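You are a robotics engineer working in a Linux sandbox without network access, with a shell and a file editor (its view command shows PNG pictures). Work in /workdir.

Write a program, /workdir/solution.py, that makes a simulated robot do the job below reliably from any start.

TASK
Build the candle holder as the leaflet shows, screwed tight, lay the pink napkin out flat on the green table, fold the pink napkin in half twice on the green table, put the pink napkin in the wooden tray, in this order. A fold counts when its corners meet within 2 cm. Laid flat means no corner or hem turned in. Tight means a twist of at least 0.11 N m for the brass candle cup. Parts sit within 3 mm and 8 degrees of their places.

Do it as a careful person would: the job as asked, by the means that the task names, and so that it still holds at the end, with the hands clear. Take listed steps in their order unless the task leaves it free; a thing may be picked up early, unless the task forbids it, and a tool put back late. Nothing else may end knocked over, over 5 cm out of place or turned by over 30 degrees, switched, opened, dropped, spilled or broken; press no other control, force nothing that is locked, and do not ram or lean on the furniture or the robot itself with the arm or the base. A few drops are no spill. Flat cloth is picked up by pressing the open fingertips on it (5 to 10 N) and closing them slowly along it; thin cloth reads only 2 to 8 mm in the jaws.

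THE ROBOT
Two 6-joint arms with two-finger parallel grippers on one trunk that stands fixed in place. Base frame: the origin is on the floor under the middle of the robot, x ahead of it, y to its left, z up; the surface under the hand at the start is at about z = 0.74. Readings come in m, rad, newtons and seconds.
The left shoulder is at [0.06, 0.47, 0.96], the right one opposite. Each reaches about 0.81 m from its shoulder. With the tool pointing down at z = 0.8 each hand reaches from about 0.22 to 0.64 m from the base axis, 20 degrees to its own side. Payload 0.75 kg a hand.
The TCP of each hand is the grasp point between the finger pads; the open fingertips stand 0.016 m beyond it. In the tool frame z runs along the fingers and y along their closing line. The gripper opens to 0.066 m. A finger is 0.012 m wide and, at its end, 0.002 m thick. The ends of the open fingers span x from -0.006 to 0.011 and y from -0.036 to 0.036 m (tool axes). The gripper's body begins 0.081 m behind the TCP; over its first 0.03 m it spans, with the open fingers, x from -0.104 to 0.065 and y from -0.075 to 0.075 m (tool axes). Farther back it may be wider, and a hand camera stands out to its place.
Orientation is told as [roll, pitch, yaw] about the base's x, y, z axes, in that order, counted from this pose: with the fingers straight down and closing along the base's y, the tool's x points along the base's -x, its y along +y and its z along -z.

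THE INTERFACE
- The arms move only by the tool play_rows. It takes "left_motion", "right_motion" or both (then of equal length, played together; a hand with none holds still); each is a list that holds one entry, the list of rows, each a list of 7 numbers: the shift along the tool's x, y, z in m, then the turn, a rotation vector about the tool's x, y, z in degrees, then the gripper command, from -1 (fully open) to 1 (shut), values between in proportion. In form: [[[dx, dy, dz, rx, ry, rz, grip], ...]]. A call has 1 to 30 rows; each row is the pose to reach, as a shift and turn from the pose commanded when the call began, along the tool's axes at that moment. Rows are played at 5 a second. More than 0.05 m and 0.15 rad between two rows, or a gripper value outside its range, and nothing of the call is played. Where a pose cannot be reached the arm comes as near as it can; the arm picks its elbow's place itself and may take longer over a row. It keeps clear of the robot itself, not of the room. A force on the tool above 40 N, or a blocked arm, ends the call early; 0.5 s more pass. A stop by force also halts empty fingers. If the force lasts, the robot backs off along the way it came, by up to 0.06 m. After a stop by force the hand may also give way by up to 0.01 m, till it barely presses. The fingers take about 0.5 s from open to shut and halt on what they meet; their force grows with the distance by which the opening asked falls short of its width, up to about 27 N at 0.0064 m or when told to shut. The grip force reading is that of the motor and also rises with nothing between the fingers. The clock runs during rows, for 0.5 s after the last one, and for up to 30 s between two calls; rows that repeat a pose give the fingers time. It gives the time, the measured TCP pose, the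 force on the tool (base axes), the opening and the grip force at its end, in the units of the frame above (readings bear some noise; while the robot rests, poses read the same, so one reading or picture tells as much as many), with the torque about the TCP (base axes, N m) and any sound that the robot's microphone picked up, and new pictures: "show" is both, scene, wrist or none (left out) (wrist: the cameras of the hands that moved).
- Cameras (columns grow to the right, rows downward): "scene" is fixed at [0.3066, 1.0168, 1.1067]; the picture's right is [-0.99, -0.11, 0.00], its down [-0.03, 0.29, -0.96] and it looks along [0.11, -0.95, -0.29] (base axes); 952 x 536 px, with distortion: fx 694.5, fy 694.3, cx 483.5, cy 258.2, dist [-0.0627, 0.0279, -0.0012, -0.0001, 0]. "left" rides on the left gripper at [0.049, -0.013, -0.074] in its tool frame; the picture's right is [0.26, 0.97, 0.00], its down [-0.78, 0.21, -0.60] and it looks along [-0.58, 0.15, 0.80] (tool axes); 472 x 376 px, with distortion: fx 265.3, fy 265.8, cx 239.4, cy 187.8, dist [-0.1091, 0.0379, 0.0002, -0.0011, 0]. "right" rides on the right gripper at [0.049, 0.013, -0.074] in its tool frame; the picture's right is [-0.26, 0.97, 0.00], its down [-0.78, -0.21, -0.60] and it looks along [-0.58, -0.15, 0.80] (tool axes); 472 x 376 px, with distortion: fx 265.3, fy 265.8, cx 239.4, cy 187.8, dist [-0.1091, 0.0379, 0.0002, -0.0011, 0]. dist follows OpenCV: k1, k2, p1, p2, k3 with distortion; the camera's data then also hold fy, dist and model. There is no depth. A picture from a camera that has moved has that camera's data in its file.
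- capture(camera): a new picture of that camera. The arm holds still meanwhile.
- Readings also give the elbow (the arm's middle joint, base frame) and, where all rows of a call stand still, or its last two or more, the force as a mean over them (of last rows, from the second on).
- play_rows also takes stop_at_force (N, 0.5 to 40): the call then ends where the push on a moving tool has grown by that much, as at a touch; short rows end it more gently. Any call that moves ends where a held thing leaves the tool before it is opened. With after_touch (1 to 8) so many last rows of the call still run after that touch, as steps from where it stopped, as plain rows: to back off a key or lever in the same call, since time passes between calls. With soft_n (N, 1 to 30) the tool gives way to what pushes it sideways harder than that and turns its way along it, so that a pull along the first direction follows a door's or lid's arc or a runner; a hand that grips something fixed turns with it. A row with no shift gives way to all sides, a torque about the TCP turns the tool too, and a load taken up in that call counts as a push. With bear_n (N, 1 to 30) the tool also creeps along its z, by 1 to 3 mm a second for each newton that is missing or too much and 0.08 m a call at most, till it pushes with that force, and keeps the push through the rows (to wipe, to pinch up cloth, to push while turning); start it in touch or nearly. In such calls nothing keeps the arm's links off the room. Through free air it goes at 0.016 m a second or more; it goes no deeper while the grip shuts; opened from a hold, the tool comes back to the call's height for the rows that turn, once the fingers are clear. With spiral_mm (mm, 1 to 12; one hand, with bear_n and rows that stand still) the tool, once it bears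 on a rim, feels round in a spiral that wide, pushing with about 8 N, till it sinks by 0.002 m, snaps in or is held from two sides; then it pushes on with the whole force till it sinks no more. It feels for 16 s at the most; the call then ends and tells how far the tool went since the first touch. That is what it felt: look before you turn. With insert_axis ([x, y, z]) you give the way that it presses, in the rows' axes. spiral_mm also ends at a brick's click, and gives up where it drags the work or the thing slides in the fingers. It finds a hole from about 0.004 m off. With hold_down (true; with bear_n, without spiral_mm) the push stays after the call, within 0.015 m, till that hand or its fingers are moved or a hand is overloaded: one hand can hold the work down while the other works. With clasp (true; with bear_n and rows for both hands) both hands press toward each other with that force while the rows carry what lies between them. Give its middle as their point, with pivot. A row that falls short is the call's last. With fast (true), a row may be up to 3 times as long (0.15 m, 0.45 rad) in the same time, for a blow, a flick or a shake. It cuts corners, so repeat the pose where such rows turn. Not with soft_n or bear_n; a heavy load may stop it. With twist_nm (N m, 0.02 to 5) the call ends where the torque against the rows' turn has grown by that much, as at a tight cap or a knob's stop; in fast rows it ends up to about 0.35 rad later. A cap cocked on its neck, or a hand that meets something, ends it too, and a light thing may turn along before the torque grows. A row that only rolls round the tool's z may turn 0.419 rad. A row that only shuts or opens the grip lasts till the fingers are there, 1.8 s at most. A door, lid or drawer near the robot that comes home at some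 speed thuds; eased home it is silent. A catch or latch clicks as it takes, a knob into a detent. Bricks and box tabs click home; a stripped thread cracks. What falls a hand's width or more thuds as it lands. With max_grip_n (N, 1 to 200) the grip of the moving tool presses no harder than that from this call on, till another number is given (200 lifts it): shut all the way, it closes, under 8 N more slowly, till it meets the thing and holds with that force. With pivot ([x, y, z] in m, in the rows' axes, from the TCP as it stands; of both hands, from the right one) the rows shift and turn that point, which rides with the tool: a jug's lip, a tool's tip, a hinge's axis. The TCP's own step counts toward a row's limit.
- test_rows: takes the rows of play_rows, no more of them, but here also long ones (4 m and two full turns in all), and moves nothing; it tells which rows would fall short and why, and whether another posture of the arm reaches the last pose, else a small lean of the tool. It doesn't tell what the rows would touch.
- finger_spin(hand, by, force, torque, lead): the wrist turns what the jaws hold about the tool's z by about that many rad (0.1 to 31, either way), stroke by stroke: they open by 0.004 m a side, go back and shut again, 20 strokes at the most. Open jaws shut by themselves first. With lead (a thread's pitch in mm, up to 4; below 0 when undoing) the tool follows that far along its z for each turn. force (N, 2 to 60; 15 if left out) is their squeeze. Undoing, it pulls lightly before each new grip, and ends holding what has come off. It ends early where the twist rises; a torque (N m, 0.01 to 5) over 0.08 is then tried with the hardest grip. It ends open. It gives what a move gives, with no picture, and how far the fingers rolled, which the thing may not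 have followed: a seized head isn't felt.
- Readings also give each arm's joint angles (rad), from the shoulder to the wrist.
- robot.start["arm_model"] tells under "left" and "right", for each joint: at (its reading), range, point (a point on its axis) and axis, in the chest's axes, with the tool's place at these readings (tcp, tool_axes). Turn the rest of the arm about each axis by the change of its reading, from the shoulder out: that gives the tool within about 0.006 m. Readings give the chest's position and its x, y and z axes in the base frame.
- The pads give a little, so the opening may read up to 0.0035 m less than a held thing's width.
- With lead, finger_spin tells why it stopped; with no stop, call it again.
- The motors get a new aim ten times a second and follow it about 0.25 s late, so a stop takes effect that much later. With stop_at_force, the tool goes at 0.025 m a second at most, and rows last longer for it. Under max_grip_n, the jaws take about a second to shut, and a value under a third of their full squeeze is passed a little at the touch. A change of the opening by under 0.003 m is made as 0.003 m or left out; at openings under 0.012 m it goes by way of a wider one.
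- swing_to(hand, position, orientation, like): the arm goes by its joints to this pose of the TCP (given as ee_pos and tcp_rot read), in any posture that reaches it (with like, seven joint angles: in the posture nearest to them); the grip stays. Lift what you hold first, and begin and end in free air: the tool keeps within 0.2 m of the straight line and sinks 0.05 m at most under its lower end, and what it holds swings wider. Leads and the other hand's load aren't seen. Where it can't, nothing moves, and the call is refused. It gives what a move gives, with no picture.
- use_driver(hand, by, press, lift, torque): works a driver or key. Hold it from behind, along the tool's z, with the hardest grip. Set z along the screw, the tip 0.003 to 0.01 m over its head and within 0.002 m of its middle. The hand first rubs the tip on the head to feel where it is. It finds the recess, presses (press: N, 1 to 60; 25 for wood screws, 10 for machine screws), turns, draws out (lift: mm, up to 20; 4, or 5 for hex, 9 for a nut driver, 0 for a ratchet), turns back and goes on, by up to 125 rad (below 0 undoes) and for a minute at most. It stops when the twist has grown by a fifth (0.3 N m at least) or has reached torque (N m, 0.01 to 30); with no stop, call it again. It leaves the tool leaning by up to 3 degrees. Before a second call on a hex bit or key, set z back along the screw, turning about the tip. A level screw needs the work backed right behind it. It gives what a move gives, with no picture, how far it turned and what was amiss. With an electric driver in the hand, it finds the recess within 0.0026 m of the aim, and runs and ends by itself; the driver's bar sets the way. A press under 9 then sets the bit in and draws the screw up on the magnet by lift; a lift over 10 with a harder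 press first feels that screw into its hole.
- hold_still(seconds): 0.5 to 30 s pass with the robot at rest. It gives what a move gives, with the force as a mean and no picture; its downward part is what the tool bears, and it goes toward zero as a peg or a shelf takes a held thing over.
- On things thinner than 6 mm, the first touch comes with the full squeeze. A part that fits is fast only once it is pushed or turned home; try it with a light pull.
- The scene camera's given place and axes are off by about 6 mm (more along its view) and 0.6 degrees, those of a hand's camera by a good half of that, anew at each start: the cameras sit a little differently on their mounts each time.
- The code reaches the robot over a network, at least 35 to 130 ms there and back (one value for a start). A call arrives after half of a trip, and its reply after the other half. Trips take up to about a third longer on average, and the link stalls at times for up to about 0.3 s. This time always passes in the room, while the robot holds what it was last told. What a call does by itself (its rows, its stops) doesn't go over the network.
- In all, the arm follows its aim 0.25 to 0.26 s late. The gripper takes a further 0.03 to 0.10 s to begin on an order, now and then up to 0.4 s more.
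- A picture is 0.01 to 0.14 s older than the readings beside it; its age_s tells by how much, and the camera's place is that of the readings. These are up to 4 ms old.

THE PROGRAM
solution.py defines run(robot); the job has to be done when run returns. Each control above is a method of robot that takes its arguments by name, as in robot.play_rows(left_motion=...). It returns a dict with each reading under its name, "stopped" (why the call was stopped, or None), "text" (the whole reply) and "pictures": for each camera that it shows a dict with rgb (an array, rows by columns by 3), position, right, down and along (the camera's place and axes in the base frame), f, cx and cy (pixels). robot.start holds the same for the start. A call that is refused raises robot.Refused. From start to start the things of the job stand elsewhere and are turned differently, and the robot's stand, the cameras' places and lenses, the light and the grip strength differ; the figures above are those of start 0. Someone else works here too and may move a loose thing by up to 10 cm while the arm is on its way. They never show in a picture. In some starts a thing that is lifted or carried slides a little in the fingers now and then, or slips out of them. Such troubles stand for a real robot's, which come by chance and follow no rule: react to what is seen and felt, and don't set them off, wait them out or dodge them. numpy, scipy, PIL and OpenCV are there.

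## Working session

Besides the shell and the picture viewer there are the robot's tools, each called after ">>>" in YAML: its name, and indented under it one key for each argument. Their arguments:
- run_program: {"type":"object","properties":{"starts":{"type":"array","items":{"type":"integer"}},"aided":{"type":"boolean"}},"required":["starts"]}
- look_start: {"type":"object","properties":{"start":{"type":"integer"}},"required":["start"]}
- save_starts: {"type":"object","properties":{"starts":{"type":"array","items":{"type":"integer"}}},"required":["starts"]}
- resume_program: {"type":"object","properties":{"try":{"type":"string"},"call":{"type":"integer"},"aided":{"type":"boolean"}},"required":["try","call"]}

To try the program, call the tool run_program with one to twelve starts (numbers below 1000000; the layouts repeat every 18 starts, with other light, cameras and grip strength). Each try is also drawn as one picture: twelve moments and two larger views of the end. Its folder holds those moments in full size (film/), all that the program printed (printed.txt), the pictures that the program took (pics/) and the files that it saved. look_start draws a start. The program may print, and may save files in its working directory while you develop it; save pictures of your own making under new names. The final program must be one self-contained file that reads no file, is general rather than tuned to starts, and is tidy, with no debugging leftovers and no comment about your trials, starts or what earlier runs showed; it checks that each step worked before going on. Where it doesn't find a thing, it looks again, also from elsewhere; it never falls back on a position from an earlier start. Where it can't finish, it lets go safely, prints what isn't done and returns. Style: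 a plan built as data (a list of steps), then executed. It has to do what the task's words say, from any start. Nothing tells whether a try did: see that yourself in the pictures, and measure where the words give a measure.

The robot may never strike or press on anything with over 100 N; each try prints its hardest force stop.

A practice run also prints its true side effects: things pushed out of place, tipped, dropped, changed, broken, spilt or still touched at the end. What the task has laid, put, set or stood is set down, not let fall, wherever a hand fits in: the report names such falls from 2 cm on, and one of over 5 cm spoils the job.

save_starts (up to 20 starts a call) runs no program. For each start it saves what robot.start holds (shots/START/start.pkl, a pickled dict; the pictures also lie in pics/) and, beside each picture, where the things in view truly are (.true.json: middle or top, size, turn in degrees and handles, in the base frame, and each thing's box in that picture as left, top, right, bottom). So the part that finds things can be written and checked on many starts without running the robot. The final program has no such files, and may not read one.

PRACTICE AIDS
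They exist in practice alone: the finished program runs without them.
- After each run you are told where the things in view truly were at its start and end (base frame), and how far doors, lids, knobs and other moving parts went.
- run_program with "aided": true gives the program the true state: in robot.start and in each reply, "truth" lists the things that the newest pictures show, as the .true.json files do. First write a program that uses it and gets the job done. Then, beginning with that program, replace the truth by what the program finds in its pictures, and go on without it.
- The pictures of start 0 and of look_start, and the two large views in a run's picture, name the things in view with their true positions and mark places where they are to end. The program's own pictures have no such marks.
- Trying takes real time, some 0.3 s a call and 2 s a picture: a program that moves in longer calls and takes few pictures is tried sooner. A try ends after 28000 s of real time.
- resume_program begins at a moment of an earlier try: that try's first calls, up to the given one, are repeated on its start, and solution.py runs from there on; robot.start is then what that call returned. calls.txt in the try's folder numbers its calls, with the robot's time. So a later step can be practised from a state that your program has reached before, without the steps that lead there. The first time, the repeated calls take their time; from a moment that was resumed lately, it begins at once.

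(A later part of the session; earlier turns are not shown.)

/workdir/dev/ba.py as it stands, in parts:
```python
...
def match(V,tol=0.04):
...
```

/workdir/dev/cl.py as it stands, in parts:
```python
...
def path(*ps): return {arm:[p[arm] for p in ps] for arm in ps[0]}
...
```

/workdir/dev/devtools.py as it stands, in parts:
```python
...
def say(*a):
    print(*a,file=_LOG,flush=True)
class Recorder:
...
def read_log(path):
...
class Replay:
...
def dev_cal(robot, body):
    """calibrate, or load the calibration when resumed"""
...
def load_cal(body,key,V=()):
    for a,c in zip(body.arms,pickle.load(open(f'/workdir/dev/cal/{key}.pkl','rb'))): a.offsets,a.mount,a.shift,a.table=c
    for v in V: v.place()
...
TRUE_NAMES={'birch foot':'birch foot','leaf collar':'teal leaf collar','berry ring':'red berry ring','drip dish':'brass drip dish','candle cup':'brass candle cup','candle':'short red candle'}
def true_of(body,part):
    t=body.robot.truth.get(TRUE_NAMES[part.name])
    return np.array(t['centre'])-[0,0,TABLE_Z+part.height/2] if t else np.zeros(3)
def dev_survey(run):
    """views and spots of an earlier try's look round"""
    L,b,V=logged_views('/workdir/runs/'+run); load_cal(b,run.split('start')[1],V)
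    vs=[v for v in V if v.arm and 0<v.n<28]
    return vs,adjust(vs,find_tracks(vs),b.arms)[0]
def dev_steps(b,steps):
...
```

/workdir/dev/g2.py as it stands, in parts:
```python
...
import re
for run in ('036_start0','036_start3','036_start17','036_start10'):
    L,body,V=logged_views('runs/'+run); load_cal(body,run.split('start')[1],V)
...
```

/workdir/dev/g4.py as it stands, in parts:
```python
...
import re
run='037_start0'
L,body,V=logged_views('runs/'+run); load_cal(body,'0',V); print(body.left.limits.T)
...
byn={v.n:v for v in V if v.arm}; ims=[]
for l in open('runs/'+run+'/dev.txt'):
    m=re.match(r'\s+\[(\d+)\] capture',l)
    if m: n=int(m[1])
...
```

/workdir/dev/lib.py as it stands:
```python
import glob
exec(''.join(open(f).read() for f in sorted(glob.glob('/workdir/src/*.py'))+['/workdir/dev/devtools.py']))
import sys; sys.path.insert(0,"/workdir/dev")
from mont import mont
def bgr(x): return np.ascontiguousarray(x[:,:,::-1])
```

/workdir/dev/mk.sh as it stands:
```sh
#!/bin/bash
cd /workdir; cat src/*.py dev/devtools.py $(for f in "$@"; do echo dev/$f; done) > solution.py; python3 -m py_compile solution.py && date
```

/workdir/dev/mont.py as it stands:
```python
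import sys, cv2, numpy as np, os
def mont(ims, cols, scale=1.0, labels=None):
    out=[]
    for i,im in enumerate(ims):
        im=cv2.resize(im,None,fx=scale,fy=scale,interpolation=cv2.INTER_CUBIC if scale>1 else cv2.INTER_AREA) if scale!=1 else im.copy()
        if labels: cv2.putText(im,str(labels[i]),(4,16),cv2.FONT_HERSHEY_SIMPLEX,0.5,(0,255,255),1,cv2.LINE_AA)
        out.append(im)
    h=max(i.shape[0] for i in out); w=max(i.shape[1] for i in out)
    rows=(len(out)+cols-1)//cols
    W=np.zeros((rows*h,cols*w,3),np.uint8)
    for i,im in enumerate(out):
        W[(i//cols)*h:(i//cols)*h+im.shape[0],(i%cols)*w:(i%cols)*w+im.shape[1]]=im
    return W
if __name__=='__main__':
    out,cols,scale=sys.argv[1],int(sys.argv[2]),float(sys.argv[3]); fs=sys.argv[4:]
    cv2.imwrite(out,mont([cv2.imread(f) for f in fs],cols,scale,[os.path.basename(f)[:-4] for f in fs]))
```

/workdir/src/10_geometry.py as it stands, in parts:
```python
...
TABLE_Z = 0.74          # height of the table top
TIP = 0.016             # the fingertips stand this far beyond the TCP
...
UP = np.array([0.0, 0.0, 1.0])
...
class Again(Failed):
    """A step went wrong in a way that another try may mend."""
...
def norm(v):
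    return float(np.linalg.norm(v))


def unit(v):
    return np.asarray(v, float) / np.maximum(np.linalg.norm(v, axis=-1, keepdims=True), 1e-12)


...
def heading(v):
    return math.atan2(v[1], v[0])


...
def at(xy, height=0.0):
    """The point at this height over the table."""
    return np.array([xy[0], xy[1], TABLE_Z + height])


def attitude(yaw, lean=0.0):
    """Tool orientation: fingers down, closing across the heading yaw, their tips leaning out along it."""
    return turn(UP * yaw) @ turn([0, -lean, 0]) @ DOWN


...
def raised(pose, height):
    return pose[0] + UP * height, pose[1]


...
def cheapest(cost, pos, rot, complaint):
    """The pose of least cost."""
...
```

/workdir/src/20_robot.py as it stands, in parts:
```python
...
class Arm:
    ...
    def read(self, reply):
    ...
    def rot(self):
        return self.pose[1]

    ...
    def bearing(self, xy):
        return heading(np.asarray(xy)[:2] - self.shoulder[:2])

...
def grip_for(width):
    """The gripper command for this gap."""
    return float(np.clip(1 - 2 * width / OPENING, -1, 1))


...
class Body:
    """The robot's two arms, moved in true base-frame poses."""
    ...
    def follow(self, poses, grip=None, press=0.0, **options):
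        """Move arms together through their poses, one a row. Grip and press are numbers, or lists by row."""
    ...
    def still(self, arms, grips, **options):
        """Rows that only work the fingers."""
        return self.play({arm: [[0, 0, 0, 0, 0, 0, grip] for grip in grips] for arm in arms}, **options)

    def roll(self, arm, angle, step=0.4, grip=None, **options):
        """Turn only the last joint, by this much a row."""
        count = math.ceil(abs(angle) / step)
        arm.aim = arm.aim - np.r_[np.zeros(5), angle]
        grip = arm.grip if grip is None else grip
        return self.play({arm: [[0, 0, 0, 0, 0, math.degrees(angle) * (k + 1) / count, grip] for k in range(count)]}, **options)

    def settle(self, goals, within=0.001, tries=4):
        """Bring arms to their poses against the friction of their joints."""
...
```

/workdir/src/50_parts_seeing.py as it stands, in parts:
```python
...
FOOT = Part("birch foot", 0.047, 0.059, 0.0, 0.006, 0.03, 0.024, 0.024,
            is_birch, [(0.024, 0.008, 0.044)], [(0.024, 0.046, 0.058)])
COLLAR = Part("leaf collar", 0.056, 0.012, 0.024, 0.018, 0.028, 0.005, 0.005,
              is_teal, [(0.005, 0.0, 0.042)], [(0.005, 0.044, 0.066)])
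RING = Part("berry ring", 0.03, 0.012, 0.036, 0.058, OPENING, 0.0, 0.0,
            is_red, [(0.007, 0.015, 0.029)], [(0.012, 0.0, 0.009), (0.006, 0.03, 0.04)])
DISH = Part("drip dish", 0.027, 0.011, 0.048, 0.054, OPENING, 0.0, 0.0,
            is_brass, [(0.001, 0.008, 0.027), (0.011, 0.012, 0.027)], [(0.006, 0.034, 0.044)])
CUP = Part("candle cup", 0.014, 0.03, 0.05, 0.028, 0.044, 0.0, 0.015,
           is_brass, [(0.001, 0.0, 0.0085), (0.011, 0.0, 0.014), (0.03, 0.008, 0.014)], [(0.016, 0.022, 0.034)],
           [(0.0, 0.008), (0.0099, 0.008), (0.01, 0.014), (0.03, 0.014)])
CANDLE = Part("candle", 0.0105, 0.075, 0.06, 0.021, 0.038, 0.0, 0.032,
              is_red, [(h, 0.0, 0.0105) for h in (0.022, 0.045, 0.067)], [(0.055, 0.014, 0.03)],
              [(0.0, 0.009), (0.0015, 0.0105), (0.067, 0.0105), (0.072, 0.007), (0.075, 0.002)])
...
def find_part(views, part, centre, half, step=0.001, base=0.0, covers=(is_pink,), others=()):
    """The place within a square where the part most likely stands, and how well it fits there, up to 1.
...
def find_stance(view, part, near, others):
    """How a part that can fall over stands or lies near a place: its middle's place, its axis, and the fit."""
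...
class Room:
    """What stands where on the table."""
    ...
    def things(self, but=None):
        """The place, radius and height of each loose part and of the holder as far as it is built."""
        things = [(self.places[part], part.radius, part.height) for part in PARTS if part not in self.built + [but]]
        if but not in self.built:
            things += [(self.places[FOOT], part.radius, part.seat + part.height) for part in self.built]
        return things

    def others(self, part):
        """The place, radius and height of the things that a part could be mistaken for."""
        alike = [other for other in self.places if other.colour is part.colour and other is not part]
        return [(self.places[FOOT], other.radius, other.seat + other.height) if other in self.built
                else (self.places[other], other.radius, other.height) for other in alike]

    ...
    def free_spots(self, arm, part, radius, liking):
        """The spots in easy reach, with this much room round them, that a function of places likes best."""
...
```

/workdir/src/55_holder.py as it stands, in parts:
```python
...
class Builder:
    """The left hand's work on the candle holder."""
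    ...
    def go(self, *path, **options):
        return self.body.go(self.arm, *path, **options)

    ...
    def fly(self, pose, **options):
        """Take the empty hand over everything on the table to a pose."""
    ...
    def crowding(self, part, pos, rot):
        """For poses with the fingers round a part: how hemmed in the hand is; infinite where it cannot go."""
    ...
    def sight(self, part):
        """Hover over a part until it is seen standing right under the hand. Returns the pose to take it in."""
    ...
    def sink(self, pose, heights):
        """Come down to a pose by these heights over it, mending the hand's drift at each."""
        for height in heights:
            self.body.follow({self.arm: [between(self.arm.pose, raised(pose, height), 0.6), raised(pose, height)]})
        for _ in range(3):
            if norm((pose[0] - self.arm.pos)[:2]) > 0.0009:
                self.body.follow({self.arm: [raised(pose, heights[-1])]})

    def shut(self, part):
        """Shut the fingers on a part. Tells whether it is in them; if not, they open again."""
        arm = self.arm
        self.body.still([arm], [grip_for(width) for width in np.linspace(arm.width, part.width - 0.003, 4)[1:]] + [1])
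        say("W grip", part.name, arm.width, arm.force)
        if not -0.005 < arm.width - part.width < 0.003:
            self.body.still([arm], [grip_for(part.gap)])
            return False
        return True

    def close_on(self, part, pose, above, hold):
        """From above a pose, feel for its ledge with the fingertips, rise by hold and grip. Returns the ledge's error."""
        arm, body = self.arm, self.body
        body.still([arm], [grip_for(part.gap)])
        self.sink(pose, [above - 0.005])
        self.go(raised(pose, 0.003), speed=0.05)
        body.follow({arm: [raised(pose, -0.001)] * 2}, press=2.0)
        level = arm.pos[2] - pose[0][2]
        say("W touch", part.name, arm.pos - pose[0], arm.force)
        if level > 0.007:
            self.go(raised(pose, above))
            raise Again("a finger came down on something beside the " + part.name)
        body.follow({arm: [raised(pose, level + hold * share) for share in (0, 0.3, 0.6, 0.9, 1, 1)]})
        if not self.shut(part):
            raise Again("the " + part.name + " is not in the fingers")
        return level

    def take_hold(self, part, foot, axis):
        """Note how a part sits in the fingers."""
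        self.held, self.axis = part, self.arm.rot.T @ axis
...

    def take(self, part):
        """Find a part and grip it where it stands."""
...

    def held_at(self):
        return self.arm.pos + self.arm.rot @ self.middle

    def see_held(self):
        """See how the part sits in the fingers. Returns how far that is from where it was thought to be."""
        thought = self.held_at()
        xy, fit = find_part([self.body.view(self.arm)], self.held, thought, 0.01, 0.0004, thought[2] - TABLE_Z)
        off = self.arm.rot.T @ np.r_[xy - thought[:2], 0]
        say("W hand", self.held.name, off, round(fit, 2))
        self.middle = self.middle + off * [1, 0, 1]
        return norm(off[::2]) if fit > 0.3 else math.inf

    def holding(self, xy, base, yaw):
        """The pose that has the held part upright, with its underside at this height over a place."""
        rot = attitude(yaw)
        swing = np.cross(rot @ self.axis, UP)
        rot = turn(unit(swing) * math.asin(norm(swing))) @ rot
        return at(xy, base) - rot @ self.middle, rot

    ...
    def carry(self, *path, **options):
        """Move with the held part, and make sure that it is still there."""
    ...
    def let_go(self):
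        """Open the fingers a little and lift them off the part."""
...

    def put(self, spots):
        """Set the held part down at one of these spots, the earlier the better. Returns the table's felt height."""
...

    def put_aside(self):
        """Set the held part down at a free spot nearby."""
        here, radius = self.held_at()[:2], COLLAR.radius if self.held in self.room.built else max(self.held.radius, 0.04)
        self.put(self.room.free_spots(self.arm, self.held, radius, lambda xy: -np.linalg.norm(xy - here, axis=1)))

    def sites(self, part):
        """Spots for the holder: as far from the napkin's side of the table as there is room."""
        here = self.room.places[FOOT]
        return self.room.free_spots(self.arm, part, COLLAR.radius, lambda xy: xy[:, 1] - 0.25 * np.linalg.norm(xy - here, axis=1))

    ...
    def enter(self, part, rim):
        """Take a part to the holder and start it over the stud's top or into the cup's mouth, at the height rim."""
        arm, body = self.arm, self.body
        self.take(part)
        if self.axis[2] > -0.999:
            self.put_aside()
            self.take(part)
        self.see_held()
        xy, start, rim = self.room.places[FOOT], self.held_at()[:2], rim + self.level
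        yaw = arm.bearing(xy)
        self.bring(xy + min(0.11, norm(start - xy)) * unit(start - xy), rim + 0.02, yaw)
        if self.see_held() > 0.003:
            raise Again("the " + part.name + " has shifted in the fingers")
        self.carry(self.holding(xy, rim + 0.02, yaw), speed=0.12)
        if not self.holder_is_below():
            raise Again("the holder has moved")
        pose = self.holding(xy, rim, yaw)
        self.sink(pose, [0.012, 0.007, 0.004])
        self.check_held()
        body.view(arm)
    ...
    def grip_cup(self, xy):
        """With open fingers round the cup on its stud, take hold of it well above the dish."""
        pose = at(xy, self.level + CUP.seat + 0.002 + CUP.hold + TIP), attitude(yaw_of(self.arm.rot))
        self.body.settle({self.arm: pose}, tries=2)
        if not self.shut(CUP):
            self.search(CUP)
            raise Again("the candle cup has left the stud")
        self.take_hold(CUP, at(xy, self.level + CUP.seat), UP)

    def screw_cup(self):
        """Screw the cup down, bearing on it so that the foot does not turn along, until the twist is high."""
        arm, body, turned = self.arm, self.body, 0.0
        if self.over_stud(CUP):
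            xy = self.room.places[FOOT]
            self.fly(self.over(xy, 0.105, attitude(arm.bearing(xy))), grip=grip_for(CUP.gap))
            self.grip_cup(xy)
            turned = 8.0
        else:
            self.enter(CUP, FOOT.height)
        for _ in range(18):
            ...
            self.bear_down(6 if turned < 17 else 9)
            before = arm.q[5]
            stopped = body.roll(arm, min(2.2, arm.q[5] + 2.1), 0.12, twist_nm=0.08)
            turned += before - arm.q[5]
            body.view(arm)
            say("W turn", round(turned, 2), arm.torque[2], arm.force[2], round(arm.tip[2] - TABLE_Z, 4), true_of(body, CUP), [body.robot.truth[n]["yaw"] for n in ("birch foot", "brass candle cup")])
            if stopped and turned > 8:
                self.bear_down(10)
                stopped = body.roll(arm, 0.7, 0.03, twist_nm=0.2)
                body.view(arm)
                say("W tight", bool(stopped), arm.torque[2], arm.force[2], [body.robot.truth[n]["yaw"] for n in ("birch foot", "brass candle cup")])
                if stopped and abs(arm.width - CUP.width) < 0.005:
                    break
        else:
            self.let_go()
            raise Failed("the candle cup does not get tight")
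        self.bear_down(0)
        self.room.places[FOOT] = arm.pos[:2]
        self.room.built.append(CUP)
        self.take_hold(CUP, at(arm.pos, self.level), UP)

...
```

View /workdir/v/a.png

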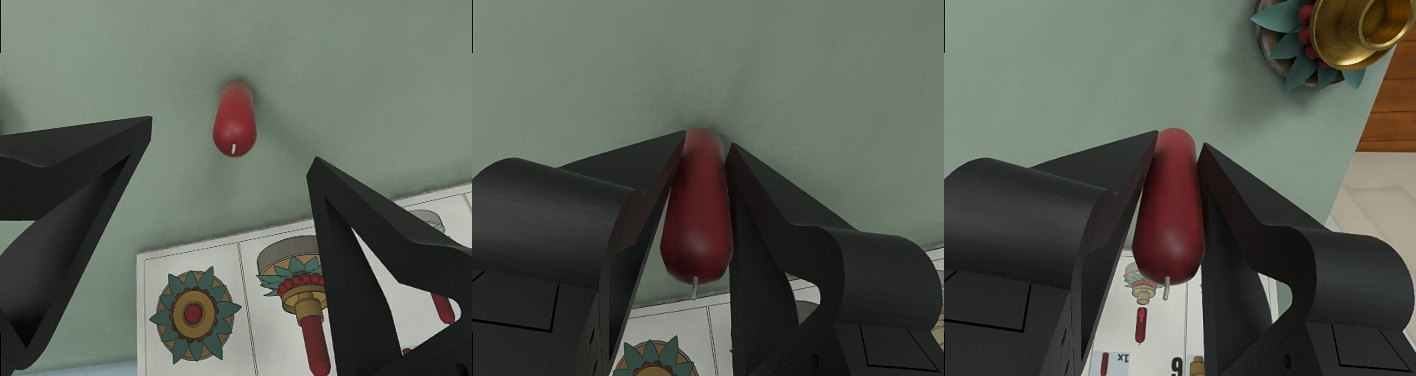

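```bash
cd /workdir && cat > dev/g5.py <<'E'
import sys; sys.path.insert(0,'/workdir/dev')
from lib import *
import re
for run in ('037_start0','036_start17','036_start3'):
    L=read_log('runs/'+run); body=Body(Replay(L[0][2])); load_cal(body,run.split('start')[1]); a=body.left
    last=None; name=None
    for l in open('runs/'+run+'/dev.txt'):
        m=re.match(r'\s+\[(\d+)\]',l)
        if m: n=int(m[1])
        if l.startswith('W near'): near=n
        if l.startswith('W grip') and L[n+1][0]=='capture':
            name=TRUE_NAMES[l[7:].split(' 0.')[0]]
            P=[]
            for k in (n-2,n-1,n): body.take(L[k][2]); P.append(a.pos)
            T=[[t for t in L[k][2]['truth'] if t['name']==name][0]['centre'] for k in (near,n+1)]
            print(run,name[-6:],'rise',(P[1]-P[0])[2].round(4),'hand',a.rot.T@(P[2]-P[1]),'part',a.rot.T@np.subtract(T[1],T[0]))
E
python3 dev/g5.py
```

```text
037_start0 le cup rise 0.0118 hand [-0.0019 -0.0006 -0.0023] part [-0.0025 -0.0012 -0.    ]
037_start0 candle rise 0.0215 hand [-0.0016  0.0006 -0.0045] part [-0.0015  0.0012 -0.004 ]
036_start17 collar rise 0.0013 hand [-0.0005 -0.     -0.0005] part [-0.0028 -0.0022  0.    ]
036_start17 y ring rise 0.0001 hand [-0.0043 -0.0005 -0.0004] part [-0.0011 -0.0009  0.    ]
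036_start17 p dish rise 0.0001 hand [0.001  0.0001 0.    ] part [ 0.     0.    -0.001]
036_start17 le cup rise 0.0068 hand [ 0.0017  0.0003 -0.0011] part [ 0.0001 -0.0014  0.    ]
036_start17 candle rise 0.0258 hand [-0.0018 -0.0007 -0.0017] part [-0.0003  0.0014 -0.002 ]
036_start3 collar rise 0.0015 hand [ 0.0007 -0.0004 -0.0003] part [ 0.0009 -0.0005  0.    ]
036_start3 y ring rise 0.0 hand [-0.0008  0.0002 -0.0003] part [ 0.0004  0.0009 -0.    ]
036_start3 p dish rise 0.0024 hand [-0.0009  0.0001 -0.0006] part [-0.0007 -0.0021 -0.001 ]
036_start3 p dish rise -0.0 hand [ 0.0005 -0.0005 -0.0002] part [ 0.0006  0.0008 -0.001 ]
036_start3 le cup rise 0.0094 hand [-0.0012  0.001  -0.0007] part [-0.0009 -0.0004 -0.    ]
```

```bash
cd /workdir && python3 - <<'E'
p='src/55_holder.py'; s=open(p).read()
old=s[s.index("    def close_on"):s.index("    def held_at")]
s=s.replace(old,'''    def close_on(self, part, pose, above, hold, foot, axis):
        """From above a pose, feel for its ledge with the fingertips, rise by hold and grip the part."""
        arm, body = self.arm, self.body
        body.still([arm], [grip_for(part.gap)])
        self.sink(pose, [above - 0.005])
        self.go(raised(pose, 0.003), speed=0.05)
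        body.follow({arm: [raised(pose, -0.001)] * 2}, press=2.0)
        level = arm.pos[2] - pose[0][2]
        say("W touch", part.name, arm.pos - pose[0], arm.force)
        if level > 0.007:
            self.go(raised(pose, above))
            raise Again("a finger came down on something beside the " + part.name)
        body.follow({arm: [raised(pose, level + hold * share) for share in (0, 0.4, 0.8, 1, 1, 1)]})
        if hold > 0.005:
            body.settle({arm: raised(pose, level + hold)}, within=0.0015, tries=2)
        self.note_hold(foot + level * UP, axis)
        if not self.shut(part):
            raise Again("the " + part.name + " is not in the fingers")

    def note_hold(self, foot, axis):
        """Note how a part with this underside and axis sits between the fingers."""
        self.axis = unit(self.arm.rot.T @ axis * [1, 0, 1])
        self.middle = self.arm.rot.T @ (foot - self.arm.pos) * [1, 0, 1]

    def take(self, part):
        """Find a part and grip it where it stands."""
        pose, seen = self.sight(part), self.room.places[part]
        above = part.height - part.ledge + 0.012
        self.go(raised(pose, above), grip=-1)
        view = self.body.view(self.arm)
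        xy, fit = find_stance(view, part, seen, self.room.others(part))[::2] if part.profile else find_part([view], part, seen, 0.012)
        say("W near", part.name, xy, round(fit, 2), xy - seen, true_of(self.body, part) - np.r_[xy, 0])
        if fit < 0.3 or norm(xy - seen) > 0.008:
            raise Again("the " + part.name + " has moved")
        self.close_on(part, (pose[0] + np.r_[xy - seen, 0], pose[1]), above, part.hold - part.ledge, at(xy), UP)

    def stand_up(self, part, xy, axis):
        """Grip a part that has fallen over aslant from its top end, and set it down upright.

        Where the wrist cannot lean that way, grip it from above and only lay it crosswise to the arm.
        """
        arm = self.arm
        ways = [(way, lean) for way in (1, -1) for lean in (0, 0.65, 0.7, 0.75, 0.8, 0.85, 0.9, 0.95)]
        rot = np.array([attitude(heading(-way * axis), way * lean) for way, lean in ways])
        grasp = at(xy, part.radius) + axis * (part.hold + 0.005 - part.height / 2)
        lowest = np.minimum(0.008 * rot[:, 2, :1], -0.002 * rot[:, 2, :1])
        pos = grasp - rot[:, :, 2] * (TIP + (part.radius + lowest) / rot[:, 2, 2:])
        cost = self.crowding(part, pos, rot) + [4 * abs(lean - 0.8 - 0.1 * way) for way, lean in ways]
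        pose = cheapest(cost, pos, rot, "the " + part.name + " lies out of reach")
        self.fly(raised(pose, 0.045), grip=-1)
        seen, pointing, fit = find_stance(self.body.view(arm), part, xy, self.room.others(part))
        say("W lying", part.name, seen, pointing, fit, seen - xy, pose[1][:, 2])
        if norm(seen - xy) > 0.01 or pointing @ axis < 0.9:
            raise Again("the " + part.name + " does not lie as it seemed to")
        self.close_on(part, (pose[0] + np.r_[seen - xy, 0], pose[1]), 0.045, 0.0005, at(seen, part.radius) - axis * part.height / 2, axis)
        if pose[1][2, 2] < -0.99:
            spot = self.spots_near(part)[0]
            crosswise = arm.pos[2] * UP + np.r_[spot, 0], attitude(arm.bearing(spot) - math.copysign(math.pi / 2, -arm.q[5]))
            height = max(height for _, _, height in self.room.things(part)) + 0.015
            self.carry(raised(arm.pose, height), raised(crosswise, height), crosswise, speed=0.1)
            self.room.places[part] = spot
            self.let_go()
        else:
            self.put_aside()

''')
old=s[s.index("    def see_held"):s.index("    def holding")]
s=s.replace(old,'''    def see_held(self):
        """Where the held part seems to sit in the fingers, in tool axes."""
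        thought = self.held_at()
        xy, fit = find_part([self.body.view(self.arm)], self.held, thought, 0.012, 0.0004, thought[2] - TABLE_Z)
        say("W hand", self.held.name, self.arm.rot.T @ np.r_[xy - thought[:2], 0], round(fit, 2))
        if fit < 0.3:
            raise Again("the " + self.held.name + " sits askew in the fingers")
        return self.middle + self.arm.rot.T @ np.r_[xy - thought[:2], 0] * [1, 0, 1]

''')
s=s.replace('''            self.body.still([arm], [grip_for(part.gap)])
            return False
        return True
''','''            self.body.still([arm], [grip_for(part.gap)])
            return False
        self.held = part
        return True
''')
s=s.replace('''        self.see_held()
        xy, start''','''        seen = self.see_held()
        if part is not CANDLE:      # too little of it shows between the fingers
            self.middle = seen
        xy, start''')
s=s.replace("        if self.see_held() > 0.003:","        if norm(self.see_held() - seen) > 0.003:")
old=s[s.index("    def put_aside"):s.index("    def sites")]
s=s.replace(old,'''    def spots_near(self, part):
        here, radius = self.held_at()[:2], COLLAR.radius if part in self.room.built else max(part.radius, 0.045)
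        return self.room.free_spots(self.arm, part, radius, lambda xy: -np.linalg.norm(xy - here, axis=1))

    def put_aside(self):
        self.put(self.spots_near(self.held))

''')
s=s.replace('''        self.take_hold(CUP, at(xy, self.level + CUP.seat), UP)
''','')
s=s.replace("self.take_hold(CUP, at(arm.pos, self.level), UP)","self.note_hold(at(arm.pos, self.level), UP)")
s=s.replace("arm, body, turned = self.arm, self.body, 0.0","arm, body, turned, slipped = self.arm, self.body, 0.0, 0")
s=s.replace("body.roll(arm, 0.7, 0.03, twist_nm=0.2)","body.roll(arm, 0.45, 0.03, twist_nm=0.16)")
s=s.replace('''                if stopped and abs(arm.width - CUP.width) < 0.005:
''','''                slipped += turned > 17
                if (stopped or slipped == 3) and abs(arm.width - CUP.width) < 0.005:
''')
open(p,'w').write(s)
E
cat > dev/y2.py <<'E'
def run(robot):
    robot=Recorder(robot); body=Body(robot); dev_cal(robot,body)
    room=Room(*dev_survey('036_start0')); b=Builder(body,room)
    room.built=[FOOT,COLLAR,RING,DISH,CUP]; room.places[FOOT]=np.array([0.4046,0.3738]); room.places[CANDLE]=np.array([0.494,0.313]); b.level=-0.003
    dev_steps(b,(b.stand_candle,))
E
dev/mk.sh y2.py; tail -3 runs/037_start0/calls.txt
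```

```text
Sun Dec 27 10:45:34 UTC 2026
379 518.9 s play_rows
380 519.7 s play_rows
381 519.7 s capture
```

```bash
cd /workdir && sed -i 's/attitude(arm.bearing(spot) - math.copysign(math.pi \/ 2, -arm.q\[5\]))/attitude(arm.bearing(spot) + math.copysign(math.pi \/ 2, arm.q[5]))/' src/55_holder.py && cat dev/cl.py dev/x7.py dev/x8.py
```

```text
SKIP_CAL=True
def look(body,centre,tag=''):
    body.travel({a:(at((max(centre[0]-0.16,0.22),centre[1]+0.24*a.side),0.28),attitude(-1.2*a.side,-0.15)) for a in body.arms},grip=-1)
    views=[body.view(a) for a in body.arms]
    n=Napkin(views,centre); t=body.robot.truth['pink napkin']
    cv2.imwrite(f'nap{body.robot.n:03d}.png',draw_napkin(n,t)); say('LOOK',tag,body.robot.n,round(n.area/SIDE**2,3),t['lies_open'],t['top_z'],t['own_corners'],[round(float(c.score),2) for c in n.corners[:4]])
    return n
def tips(tip,rot): return tip-TIP*rot[:,2]+0.003*rot[:,0]*-1, rot
def flat_pose(arm,xy,yaw,h=0.001):
    for lean in (0,0.1,-0.1,0.2,-0.2,0.3,-0.3,0.4,-0.4,0.5,-0.5,0.6,-0.6,0.7,0.8):
        p=tips(at(xy,h),attitude(yaw,lean))
        if arm.reaches(*p) and arm.reaches(*raised(p,0.04)): return p
    say('!!! unreachable',arm.name,xy,yaw)
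def pinch(body,ps,gap,force=7,step=0.005):
    body.move({a:[raised(p,0.06),raised(p,0.02)] for a,p in ps.items()},grip=grip_for(gap))
    body.move({a:[raised(p,0.006)] for a,p in ps.items()},speed=0.04)
    body.follow({a:[raised(p,0.003),p,p,p,p] for a,p in ps.items()},press=[0,0,force/2,force,force])
    f={a:a.force[2] for a in ps}; t0={a:a.tip for a in ps}
    body.still(ps,[grip_for(x) for x in np.r_[np.arange(gap-step,0.012,-step),0,0]])
    for a,p in ps.items(): aim=p[0]+TIP*p[1][:,2]; say('PINCH',a.name,'F',f[a],a.force[2],'w',a.width,'off',t0[a]-aim,a.tip-aim)
def lift(body,arms,h,**kw): body.move({a:[raised(a.pose,h)] for a in arms},**kw)
def drag(body,ps,shift,force=4,grip=1):
    body.move({a:[raised(p,0.06),raised(p,0.02)] for a,p in ps.items()},grip=grip)
    body.move({a:[raised(p,0.006)] for a,p in ps.items()},speed=0.04)
    body.follow({a:[raised(p,0.003),p,p,p] for a,p in ps.items()},press=[0,0,force/2,force])
    t0={a:a.tip for a in ps}
    body.move({a:[(p[0]+np.r_[shift[a],0],p[1])] for a,p in ps.items()},speed=0.04,press=force)
    for a,p in ps.items(): say('DRAG',a.name,a.force,a.tip-t0[a],shift[a])
    lift(body,ps,0.06,speed=0.1)
def path(*ps): return {arm:[p[arm] for p in ps] for arm in ps[0]}
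def setup(robot):
    robot=Recorder(robot); body=Body(robot); dev_cal(robot,body); body.view()
    t=[t for t in pickle.load(open(f'/workdir/dev/tables.pkl','rb'))][int(dev_key(robot))%18]
    return robot,body,t[0]-0.33,t[1]
def near_corner(n,xy): return min(n.corners,key=lambda c:norm(c.xy-np.array(xy)[:2]))
def tilt(rot,angle,axis=(0,1,0)): return turn(-np.array(axis,float)*angle)@rot
def corner_pinch(arm,c,gap,inset=0.015):
    yaw=heading(c.inward)+math.pi/2
    yaw=yaw if abs(wrap(yaw-arm.bearing(c.xy)))<math.pi/2 else yaw+math.pi
    return flat_pose(arm,c.xy+c.inward*(inset+gap/2),yaw)
def two_corners(body,n,far=True):
    t=body.robot.truth['pink napkin']['own_corners']; t=sorted(t); t=t[2:] if far else t[:2]
    return [near_corner(n,c) for c in sorted(t,key=lambda c:-c[1])]
def spread(body,ps,way,gap=0.05,more=0.025,force=4):
    """ps: upright poses on the table"""
    body.move({a:[p] for a,p in ps.items()},speed=0.05); body.follow({a:[p,p] for a,p in ps.items()},press=[force/2,force])
    w=np.r_[np.arange(0.014,gap,0.009),gap]; sh=np.r_[w/2+0.004,gap/2+more/2,gap/2+more]; w=np.r_[w,gap,gap]
    t0={a:a.tip for a in ps}
    body.follow({a:[(p[0]+np.r_[way,0]*s,p[1]) for s in sh] for a,p in ps.items()},grip=[grip_for(x) for x in w],press=force)
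    for a in ps: say('DRAG spread',a.name,a.force,a.tip-t0[a],a.width)
    lift(body,ps,0.07,speed=0.1)
def quad(n):
    """four best spread corners of the outline"""
    box=cv2.boxPoints(cv2.minAreaRect(n.rim.astype(np.float32)))
    c=np.array([n.rim[np.linalg.norm(n.rim-b,axis=1).argmin()] for b in box]); c=c[np.argsort(c[:,0])]
    near,far=c[:2][np.argsort(-c[:2,1])],c[2:][np.argsort(-c[2:,1])]
    return near[0],near[1],far[0],far[1]
def drag_pose(arm,xy,shift,yaw):
    far=xy+shift if shift[0]>0 else xy
    return tips(at(xy,0.001),arm.reaching(at(far+[0.01,0]),attitude(yaw))[1])
def pair(body,centre,angle,sep,h,tl=0.0,inward=0.0,free=True,flip=False):
    """angle: heading of the normal (0: hands side by side, left at +y); tl: tips tilted along the normal"""
    n=toward(angle); s=across(n); out={}
    for a in body.arms:
        rot=tilt(attitude(heading(s*a.side),-inward) if flip else attitude(heading(-s*a.side),inward),tl,np.r_[s,0]); tip=at(np.array(centre)+s*a.side*sep/2,h)
        p=a.reaching(tip,rot) if free else (tip-TIP*rot[:,2],rot)
        if p is None or not a.reaches(*p): say('!!! pair',a.name,tip); p=(tip-TIP*rot[:,2],rot)
        out[a]=(p[0]-0.003*p[1][:,0],p[1])
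    return out
def rect(n):
    (cx,cy),(w,h),ang=cv2.minAreaRect(n.rim.astype(np.float32)*1000); u=toward(math.radians(ang))
    if w<h: w,h,u=h,w,across(u)
    return np.array([cx,cy])/1000,u,w/1000,h/1000
def corners(body): body.view(); t=body.robot.truth['pink napkin']; return t['own_corners']
def hem(body,n,far):
    a,b=two_corners(body,n,far); t=body.robot.truth['pink napkin']['own_corners']
    if not os.path.exists('.link'):
        x=0.54 if far else 0.27; return np.array([x,-0.035]),np.array([0,1.0]),0.32
    tt=sorted(t); tt=tt[2:] if far else tt[:2]; tt=[np.array(c[:2]) for c in sorted(tt,key=lambda c:-c[1])]
    pa,pb=[c.xy if norm(c.xy-q)<0.012 else q for c,q in zip((a,b),tt)]
    return (pa+pb)/2,unit(pa-pb),norm(pa-pb)
def along(body,mid,s,span,h,slack=0.0):
    """both hands on a line along s, closing along it"""
    return {a:Station(at(mid+s*a.side*span/2,h),heading(s),0,slack) for a in body.arms}
def planned(st):
    cost,ps=plan_hands(st)
    if ps is None:
        for k,s in enumerate(st): say('!!! station',k,[(a.name,s[a].tip,[len(s[a].choices(a,f,())[0]) for f in (1,-1)]) for a in s])
        raise Failed('no plan')
    return ps
def approach(body,ps,wide=0.03):
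    body.travel({a:(p[0]+[0,wide*a.side,0.09],p[1]) for a,p in ps.items()})
def stretch(body,tipsLR,pull,force=4):
    st=[{a:Station(at(tipsLR[a]+pull[a]*k,0.001),math.pi/2,0,0.3) for a in body.arms} for k in (0,1)]
    ps=planned(st); approach(body,ps[0])
    body.move({a:[raised(p,0.02)] for a,p in ps[0].items()},grip=1)
    body.move({a:[raised(p,0.006)] for a,p in ps[0].items()},speed=0.04)
    body.follow({a:[raised(p,0.003),p,p,p] for a,p in ps[0].items()},press=[0,0,force/2,force])
    t0={a:a.tip for a in body.arms}
    body.move(legs(ps[1:]),speed=0.05,press=force)
    for a in body.arms: say('DRAG',a.name,a.force,a.tip-t0[a],pull[a])
    lift(body,body.arms,0.06,speed=0.1)
def true_quad(body):
    t=[np.array(c[:2]) for c in sorted(body.robot.truth['pink napkin']['own_corners'])]
    return sorted(t[:2],key=lambda c:-c[1])+sorted(t[2:],key=lambda c:-c[1])
def pull(body,froms,tos,force=2):
    st=[{a:Station(at(p[a],0.001),math.pi/2,0,0.3) for a in body.arms} for p in (froms,tos)]
    ps=planned(st); approach(body,ps[0])
    body.move({a:[raised(p,0.02)] for a,p in ps[0].items()},grip=1)
    body.move({a:[raised(p,0.006)] for a,p in ps[0].items()},speed=0.04)
    body.follow({a:[raised(p,0.002),p,p] for a,p in ps[0].items()},press=[0,force/2,force])
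    for k in range(3):
        body.move(legs(ps[1:]),speed=0.06,press=force)
        miss=[ps[1][a][0]-a.pos for a in body.arms]; say('DRAG',k,miss,[round(a.force[2]) for a in body.arms])
        if max(norm(m[:2]) for m in miss)<0.004: break
    lift(body,body.arms,0.06,speed=0.1)
def square_up(body,centre,k,angle=0):
    nl,nr,fl,fr=true_quad(body); L,R=body.arms; x=toward(angle)*0.16; y=across(x)
    (a,ta),(b,tb)=((fl,centre+x+y),(nr,centre-x-y)) if k==0 else ((nl,centre-x+y),(fr,centre+x-y))
    d=unit(a-b); e=unit(ta-tb)
    pull(body,{L:a-d*0.016,R:b+d*0.016},{L:ta-e*0.014,R:tb+e*0.014})
def fold(body,c,a0,sep,e,a1,tl,slack):
    A=lambda *a:abreast(body,*a); nn=toward(a1)
    st=[A(c,a0,sep,0.001),A(c,a0,sep,0.18,0,0.9),A(e+nn*0.14,a1,sep,0.175,0,0.9),A(e+nn*0.08,a1,sep,0.125,tl/2,0.9),A(e,a1,sep,0.015,tl,slack)]
    ps=planned(st)
    approach(body,ps[0],0.08)
    pinch(body,ps[0],0.045)
    body.move(legs(ps[1:-3]),speed=0.12,grip=1,rest=3); say("W",body.left.width,body.right.width,corners(body))
    body.move(legs(ps[3:]),speed=0.12)
    body.still(body.arms,[0.4,0]); body.move({a:[(a.pos+np.r_[-nn*0.015,0.07],a.rot)] for a in body.arms},speed=0.1)
    body.travel({a:(a.pos+[0,0.08*a.side,0.04],a.rot) for a in body.arms})
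def variant():
    f='/workdir/dev/variant.txt'; k=int(open(f).read())
    if os.path.exists('.link'): open(f,'w').write(str(k+1))
    return k
def pinch2(body,ps,gap,force,end,rise=0.0,step=0.005):
    body.move({a:[raised(p,0.02)] for a,p in ps.items()},grip=grip_for(gap))
    body.move({a:[raised(p,0.006)] for a,p in ps.items()},speed=0.04)
    body.follow({a:[raised(p,0.003),p,p,p] for a,p in ps.items()},press=[0,0,force/2,force])
    f={a:a.force[2] for a in ps}; t0={a:a.tip for a in ps}
    w=np.r_[np.arange(gap-step,0.012,-step),0,0]; s=np.linspace(0,1,len(w))
    body.follow({a:[raised(p,rise*k) for k in s] for a,p in ps.items()},grip=[grip_for(x) for x in w],press=force+(end-force)*s)
    for a,p in ps.items(): aim=p[0]+TIP*p[1][:,2]; say('PINCH',a.name,'F',f[a],a.force[2],'w',a.width,'off',t0[a]-aim,a.tip-aim)
def pinch3(body,ps,gap=0.066,force=9,step=0.005):
    body.move({a:[raised(p,0.02)] for a,p in ps.items()},grip=grip_for(gap))
    body.move({a:[raised(p,0.006)] for a,p in ps.items()},speed=0.04)
    w=np.r_[gap,gap,gap,gap,np.arange(gap-step,0.012,-step),0]; n=len(w)
    body.follow({a:[raised(p,0.003)]+[p]*(n-1) for a,p in ps.items()},grip=[grip_for(x) for x in w],press=[0,0,force/2]+[force]*(n-3))
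    w0={a:a.width for a in ps}
    body.follow({a:[p,p,p,raised(p,0.002)] for a,p in ps.items()},grip=1,press=[force/2,force/4,0,0])
    for a,p in ps.items(): aim=p[0]+TIP*p[1][:,2]; say('PINCH',a.name,'w',w0[a],a.width,'off',a.tip-aim)
def fold3(body,c,a0,sep,e,a1,tl,slack,gap=0.066,force=10,run=0.13,tail=0.08):
    A=lambda *a:abreast(body,*a); nn=toward(a1); hang=0.16-gap/2+0.002
    st=[A(c,a0,sep,0.001),A(c,a0,sep,hang+0.04,0,0.9),A(e+nn*(run+tail),a1,sep,hang+0.03,0,0.9),A(e+nn*(run+tail-0.01),a1,sep,hang+0.012,0,0.9),A(e+nn*tail,a1,sep,hang-0.035,tl/2,0.9),A(e,a1,sep,0.012,tl,slack)]
    ps=planned(st)
    approach(body,ps[0],0.08)
    pinch3(body,ps[0],gap,force)
    body.move(legs(ps[1:-3]),speed=0.12,grip=1,rest=3); say("W",body.left.width,body.right.width,corners(body))
    body.move(legs(ps[-3:-1]),speed=0.12); say('W',corners(body),[a.width for a in body.arms])
    body.move(legs(ps[-1:]),speed=0.12); say('W',corners(body),[a.width for a in body.arms])
    body.still(body.arms,[0.4,0],max_grip_n=200); body.move({a:[(a.pos+np.r_[-nn*0.015,0.07],a.rot)] for a in body.arms},speed=0.1)
    body.travel({a:(a.pos+[0,0.08*a.side,0.04],a.rot) for a in body.arms})
def pinch3(body,ps,gap=0.066,force=10,step=0.005,watch=True):
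    ps=dict(ps)
    body.move({a:[raised(p,0.02)] for a,p in ps.items()},grip=grip_for(gap))
    body.move({a:[raised(p,0.007)] for a,p in ps.items()},speed=0.04)
    body.follow({a:[raised(p,0.003),p,p,p] for a,p in ps.items()},press=[0,0,force/2,force])
    for k in range(4):
        off={}
        for a,p in ps.items():
            ax=unit(np.cross(p[1][:,1],UP)); T=a.torque@ax; say('PINCH level',a.name,round(T,2),round(math.degrees(math.asin(a.rot[2,1])),2),a.force)
            if abs(T)>0.2:
                sw=turn(ax*np.clip(T,-0.45,0.45)*0.015); tip=p[0]+TIP*p[1][:,2]; ps[a]=off[a]=(tip+sw@(p[0]-tip),sw@p[1])
        if not off or k==3: break
        body.follow({a:[p] for a,p in off.items()},press=force)
    if watch: say('W before',corners(body))
    body.still(ps,[grip_for(x) for x in np.r_[np.arange(gap-step,0.012,-step),0]])
    w0={a:a.width for a in ps}
    if watch: say('W closed',corners(body))
    body.follow({a:[p,p,p,raised(p,0.002)] for a,p in ps.items()},grip=1,press=[force/2,force/4,0,0])
    for a,p in ps.items(): aim=p[0]+TIP*p[1][:,2]; say('PINCH',a.name,'w',w0[a],a.width,'off',a.tip-aim)
    if watch:
        say('W relief',corners(body)); body.move({a:[raised(p,0.02)] for a,p in ps.items()},speed=0.05); say('W up',corners(body),[a.width for a in ps])
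        for a in ps: body.view(a)
def pinch3(body,ps,gap=0.066,force=10,step=0.005,watch=True,stop=0.026,rise=0.007,soft=200):
    ps=dict(ps)
    body.move({a:[raised(p,0.02)] for a,p in ps.items()},grip=grip_for(gap))
    body.move({a:[raised(p,0.007)] for a,p in ps.items()},speed=0.04)
    body.follow({a:[raised(p,0.003),p,p,p] for a,p in ps.items()},press=[0,0,force/2,force])
    for k in range(2):
        off={}
        for a,p in ps.items():
            ax=unit(np.cross(p[1][:,1],UP)); T=a.torque@ax; say('PINCH level',a.name,round(T,2),round(math.degrees(math.asin(a.rot[2,1])),2),a.force)
            if abs(T)>0.35:
                sw=turn(ax*np.clip(T,-0.45,0.45)*0.008); tip=p[0]+TIP*p[1][:,2]; ps[a]=off[a]=(tip+sw@(p[0]-tip),sw@p[1])
        if not off or k==1: break
        body.follow({a:[p] for a,p in off.items()},press=force)
    if body.still(ps,[grip_for(x) for x in np.r_[np.arange(gap-step,stop+0.002,-step),stop]]):
        body.follow({a:[p,p] for a,p in ps.items()},grip=grip_for(stop),press=force/2)
    w0={a:a.width for a in ps}
    if watch: say('W closed',corners(body))
    body.follow({a:[p,raised(p,rise/2),raised(p,rise),raised(p,rise)] for a,p in ps.items()},press=[force/3,0,0,0])
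    if watch: say('W risen',corners(body),[round(a.tip[2]-TABLE_Z,4) for a in ps])
    body.still(ps,[1,1],max_grip_n=soft)
    for a,p in ps.items(): aim=p[0]+TIP*p[1][:,2]; say('PINCH',a.name,'w',w0[a],a.width,'off',a.tip-aim)
    if watch:
        say('W shut',corners(body)); body.move({a:[raised(p,rise+0.02)] for a,p in ps.items()},speed=0.05); say('W up',corners(body),[a.width for a in ps])
def fold3(body,c,a0,sep,e,a1,tl,slack,gap=0.066,force=10,run=0.13,tail=0.08,hang=0.145,**kw):
    A=lambda *a:abreast(body,*a); nn=toward(a1)
    st=[A(c,a0,sep,0.001),A(c,a0,sep,hang+0.03,0,0.9),A((c+e+nn*(run+tail))/2,(a0+a1)/2,sep,hang+0.03,0,0.9),A(e+nn*(run+tail),a1,sep,hang+0.025,0,0.9),A(e+nn*(run+tail-0.01),a1,sep,hang+0.01,0,0.9),A(e+nn*tail,a1,sep,hang-0.04,tl/2,0.9),A(e,a1,sep,0.012,tl,slack)]
    ps=planned(st); say('W tilt',[round(math.asin(-p[1][:2,2]@nn),2) for p in ps[-1].values()])
    approach(body,ps[0],0.08)
    pinch3(body,ps[0],gap,force,**kw)
    body.move(legs(ps[1:-3]),speed=0.12,grip=1,rest=3); say("W",body.left.width,body.right.width,corners(body))
    body.move(legs(ps[-3:-1]),speed=0.12); say('W',corners(body),[a.width for a in body.arms])
    body.move(legs(ps[-1:]),speed=0.12); say('W',corners(body),[a.width for a in body.arms])
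    body.still(body.arms,[0.4,0],max_grip_n=200); body.move({a:[(a.pos+np.r_[-nn*0.015,0.07],a.rot)] for a in body.arms},speed=0.1)
    body.travel({a:(a.pos+[0,0.08*a.side,0.04],a.rot) for a in body.arms})
def planned(st,obstacles=()):
    cost,ps=plan_hands(st,obstacles)
    if ps is None:
        arms=list(st[0])
        for flips in itertools.product((1,-1),repeat=len(arms)):
            picks=[cheapest_apart([s[a].choices(a,f,obstacles) for a,f in zip(arms,flips)]) for s in st]
            say('!!! flips',flips,[[round(a.wrist(*p)[5],1) for a,p in zip(arms,k[1])] if k else None for k in picks])
        raise Failed('no plan')
    return ps
def pass_along(body,n,far,gap,y0,xs,xe,inset=0.008):
    mid,s,w=hem(body,n,far); out=-across(s)*(1 if far else -1); Y=np.array([0,1.0]); X=np.array([1.0,0])*(1 if far else -1)
    span=w-2*inset-gap; held=SIDE-2*inset-2*gap-0.004; end=np.array([xe,y0]); start=np.array([xs,y0])
    A=lambda *a:along(body,*a); H=0.26
    st=[A(mid-out*0.01,s,span,0.001),A(mid-out*0.02,s,held,0.06,0.45),A((mid+start)/2,Y,held,0.27,0.6),A(start,Y,held,H+0.06,0.6),
        A(start,Y,held,H+0.02,0.3),A(start+X*0.08,Y,held,H,0.3),A(start+X*0.16,Y,held,H-0.025,0.3),A((start+X*0.16+end)/2,Y,held,0.13,0.3),A(end,Y,held,0.02,0.0),A(end+X*0.003,Y,held-0.026,0.001),A(end+X*0.04,Y,held+gap+0.03,0.001)]
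    ps=planned(st)
    for a in body.arms:
        ridge=ps[0][a][1].T@np.r_[-out,0]
        for k in (4,5,6):
            ln=0.31-0.032*(1+(ps[k][a][1]@ridge)[2]); ps[k][a]=raised(ps[k][a],ln-H); say('W len',a.name,k,round(ln,3))
    approach(body,ps[0]); pinch(body,ps[0],gap)
    body.move(legs(ps[1:2]),speed=0.1,grip=1); say('W',body.left.width,body.right.width)
    body.move(legs(ps[2:5]),speed=0.15,rest=4); say('W hang',corners(body))
    body.move(legs(ps[5:7]),speed=0.12); say('W touch',corners(body))
    body.move(legs(ps[7:9]),speed=0.15); body.view(body.left); say('W',corners(body))
    body.move(legs(ps[9:10]),speed=0.05); body.follow({a:[p,p] for a,p in ps[9].items()},press=[1,2]); body.view(body.left)
    ws=np.linspace(0.014,0.05,6); t0={a:a.tip for a in body.arms}
    body.follow({a:[between(ps[9][a],ps[10][a],k/8) for k in range(1,9)] for a in body.arms},grip=[grip_for(x) for x in [*ws,0.05,0.05]],press=2); body.view(body.left)
    say('DRAG spread',[(a.tip-t0[a],a.force[2],a.tip[2]) for a in body.arms])
    lift(body,body.arms,0.07,speed=0.1)
def run(robot):
    robot,body,front,y0=setup(robot); L,R=body.arms; y0-=0.045; centre=np.array([0.45,y0])
    n=look(body,centre,'begin')
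    pass_along(body,n,True,0.035,y0,0.235,0.575); n=look(body,centre,'far')
def run(robot):
    robot,body,front,y0=setup(robot); L,R=body.arms
    c,u,sep=np.array([0.40,-0.034]),unit([0.2708,0.9626]),0.128
    fold3(body,c,heading(u),sep,c-u*0.11,heading(u),0.5,0.9,hang=0.14,stop=0.018,rise=0.010,soft=2,tail=0.10)
    n=look(body,c,'fold2'); body.view()
```

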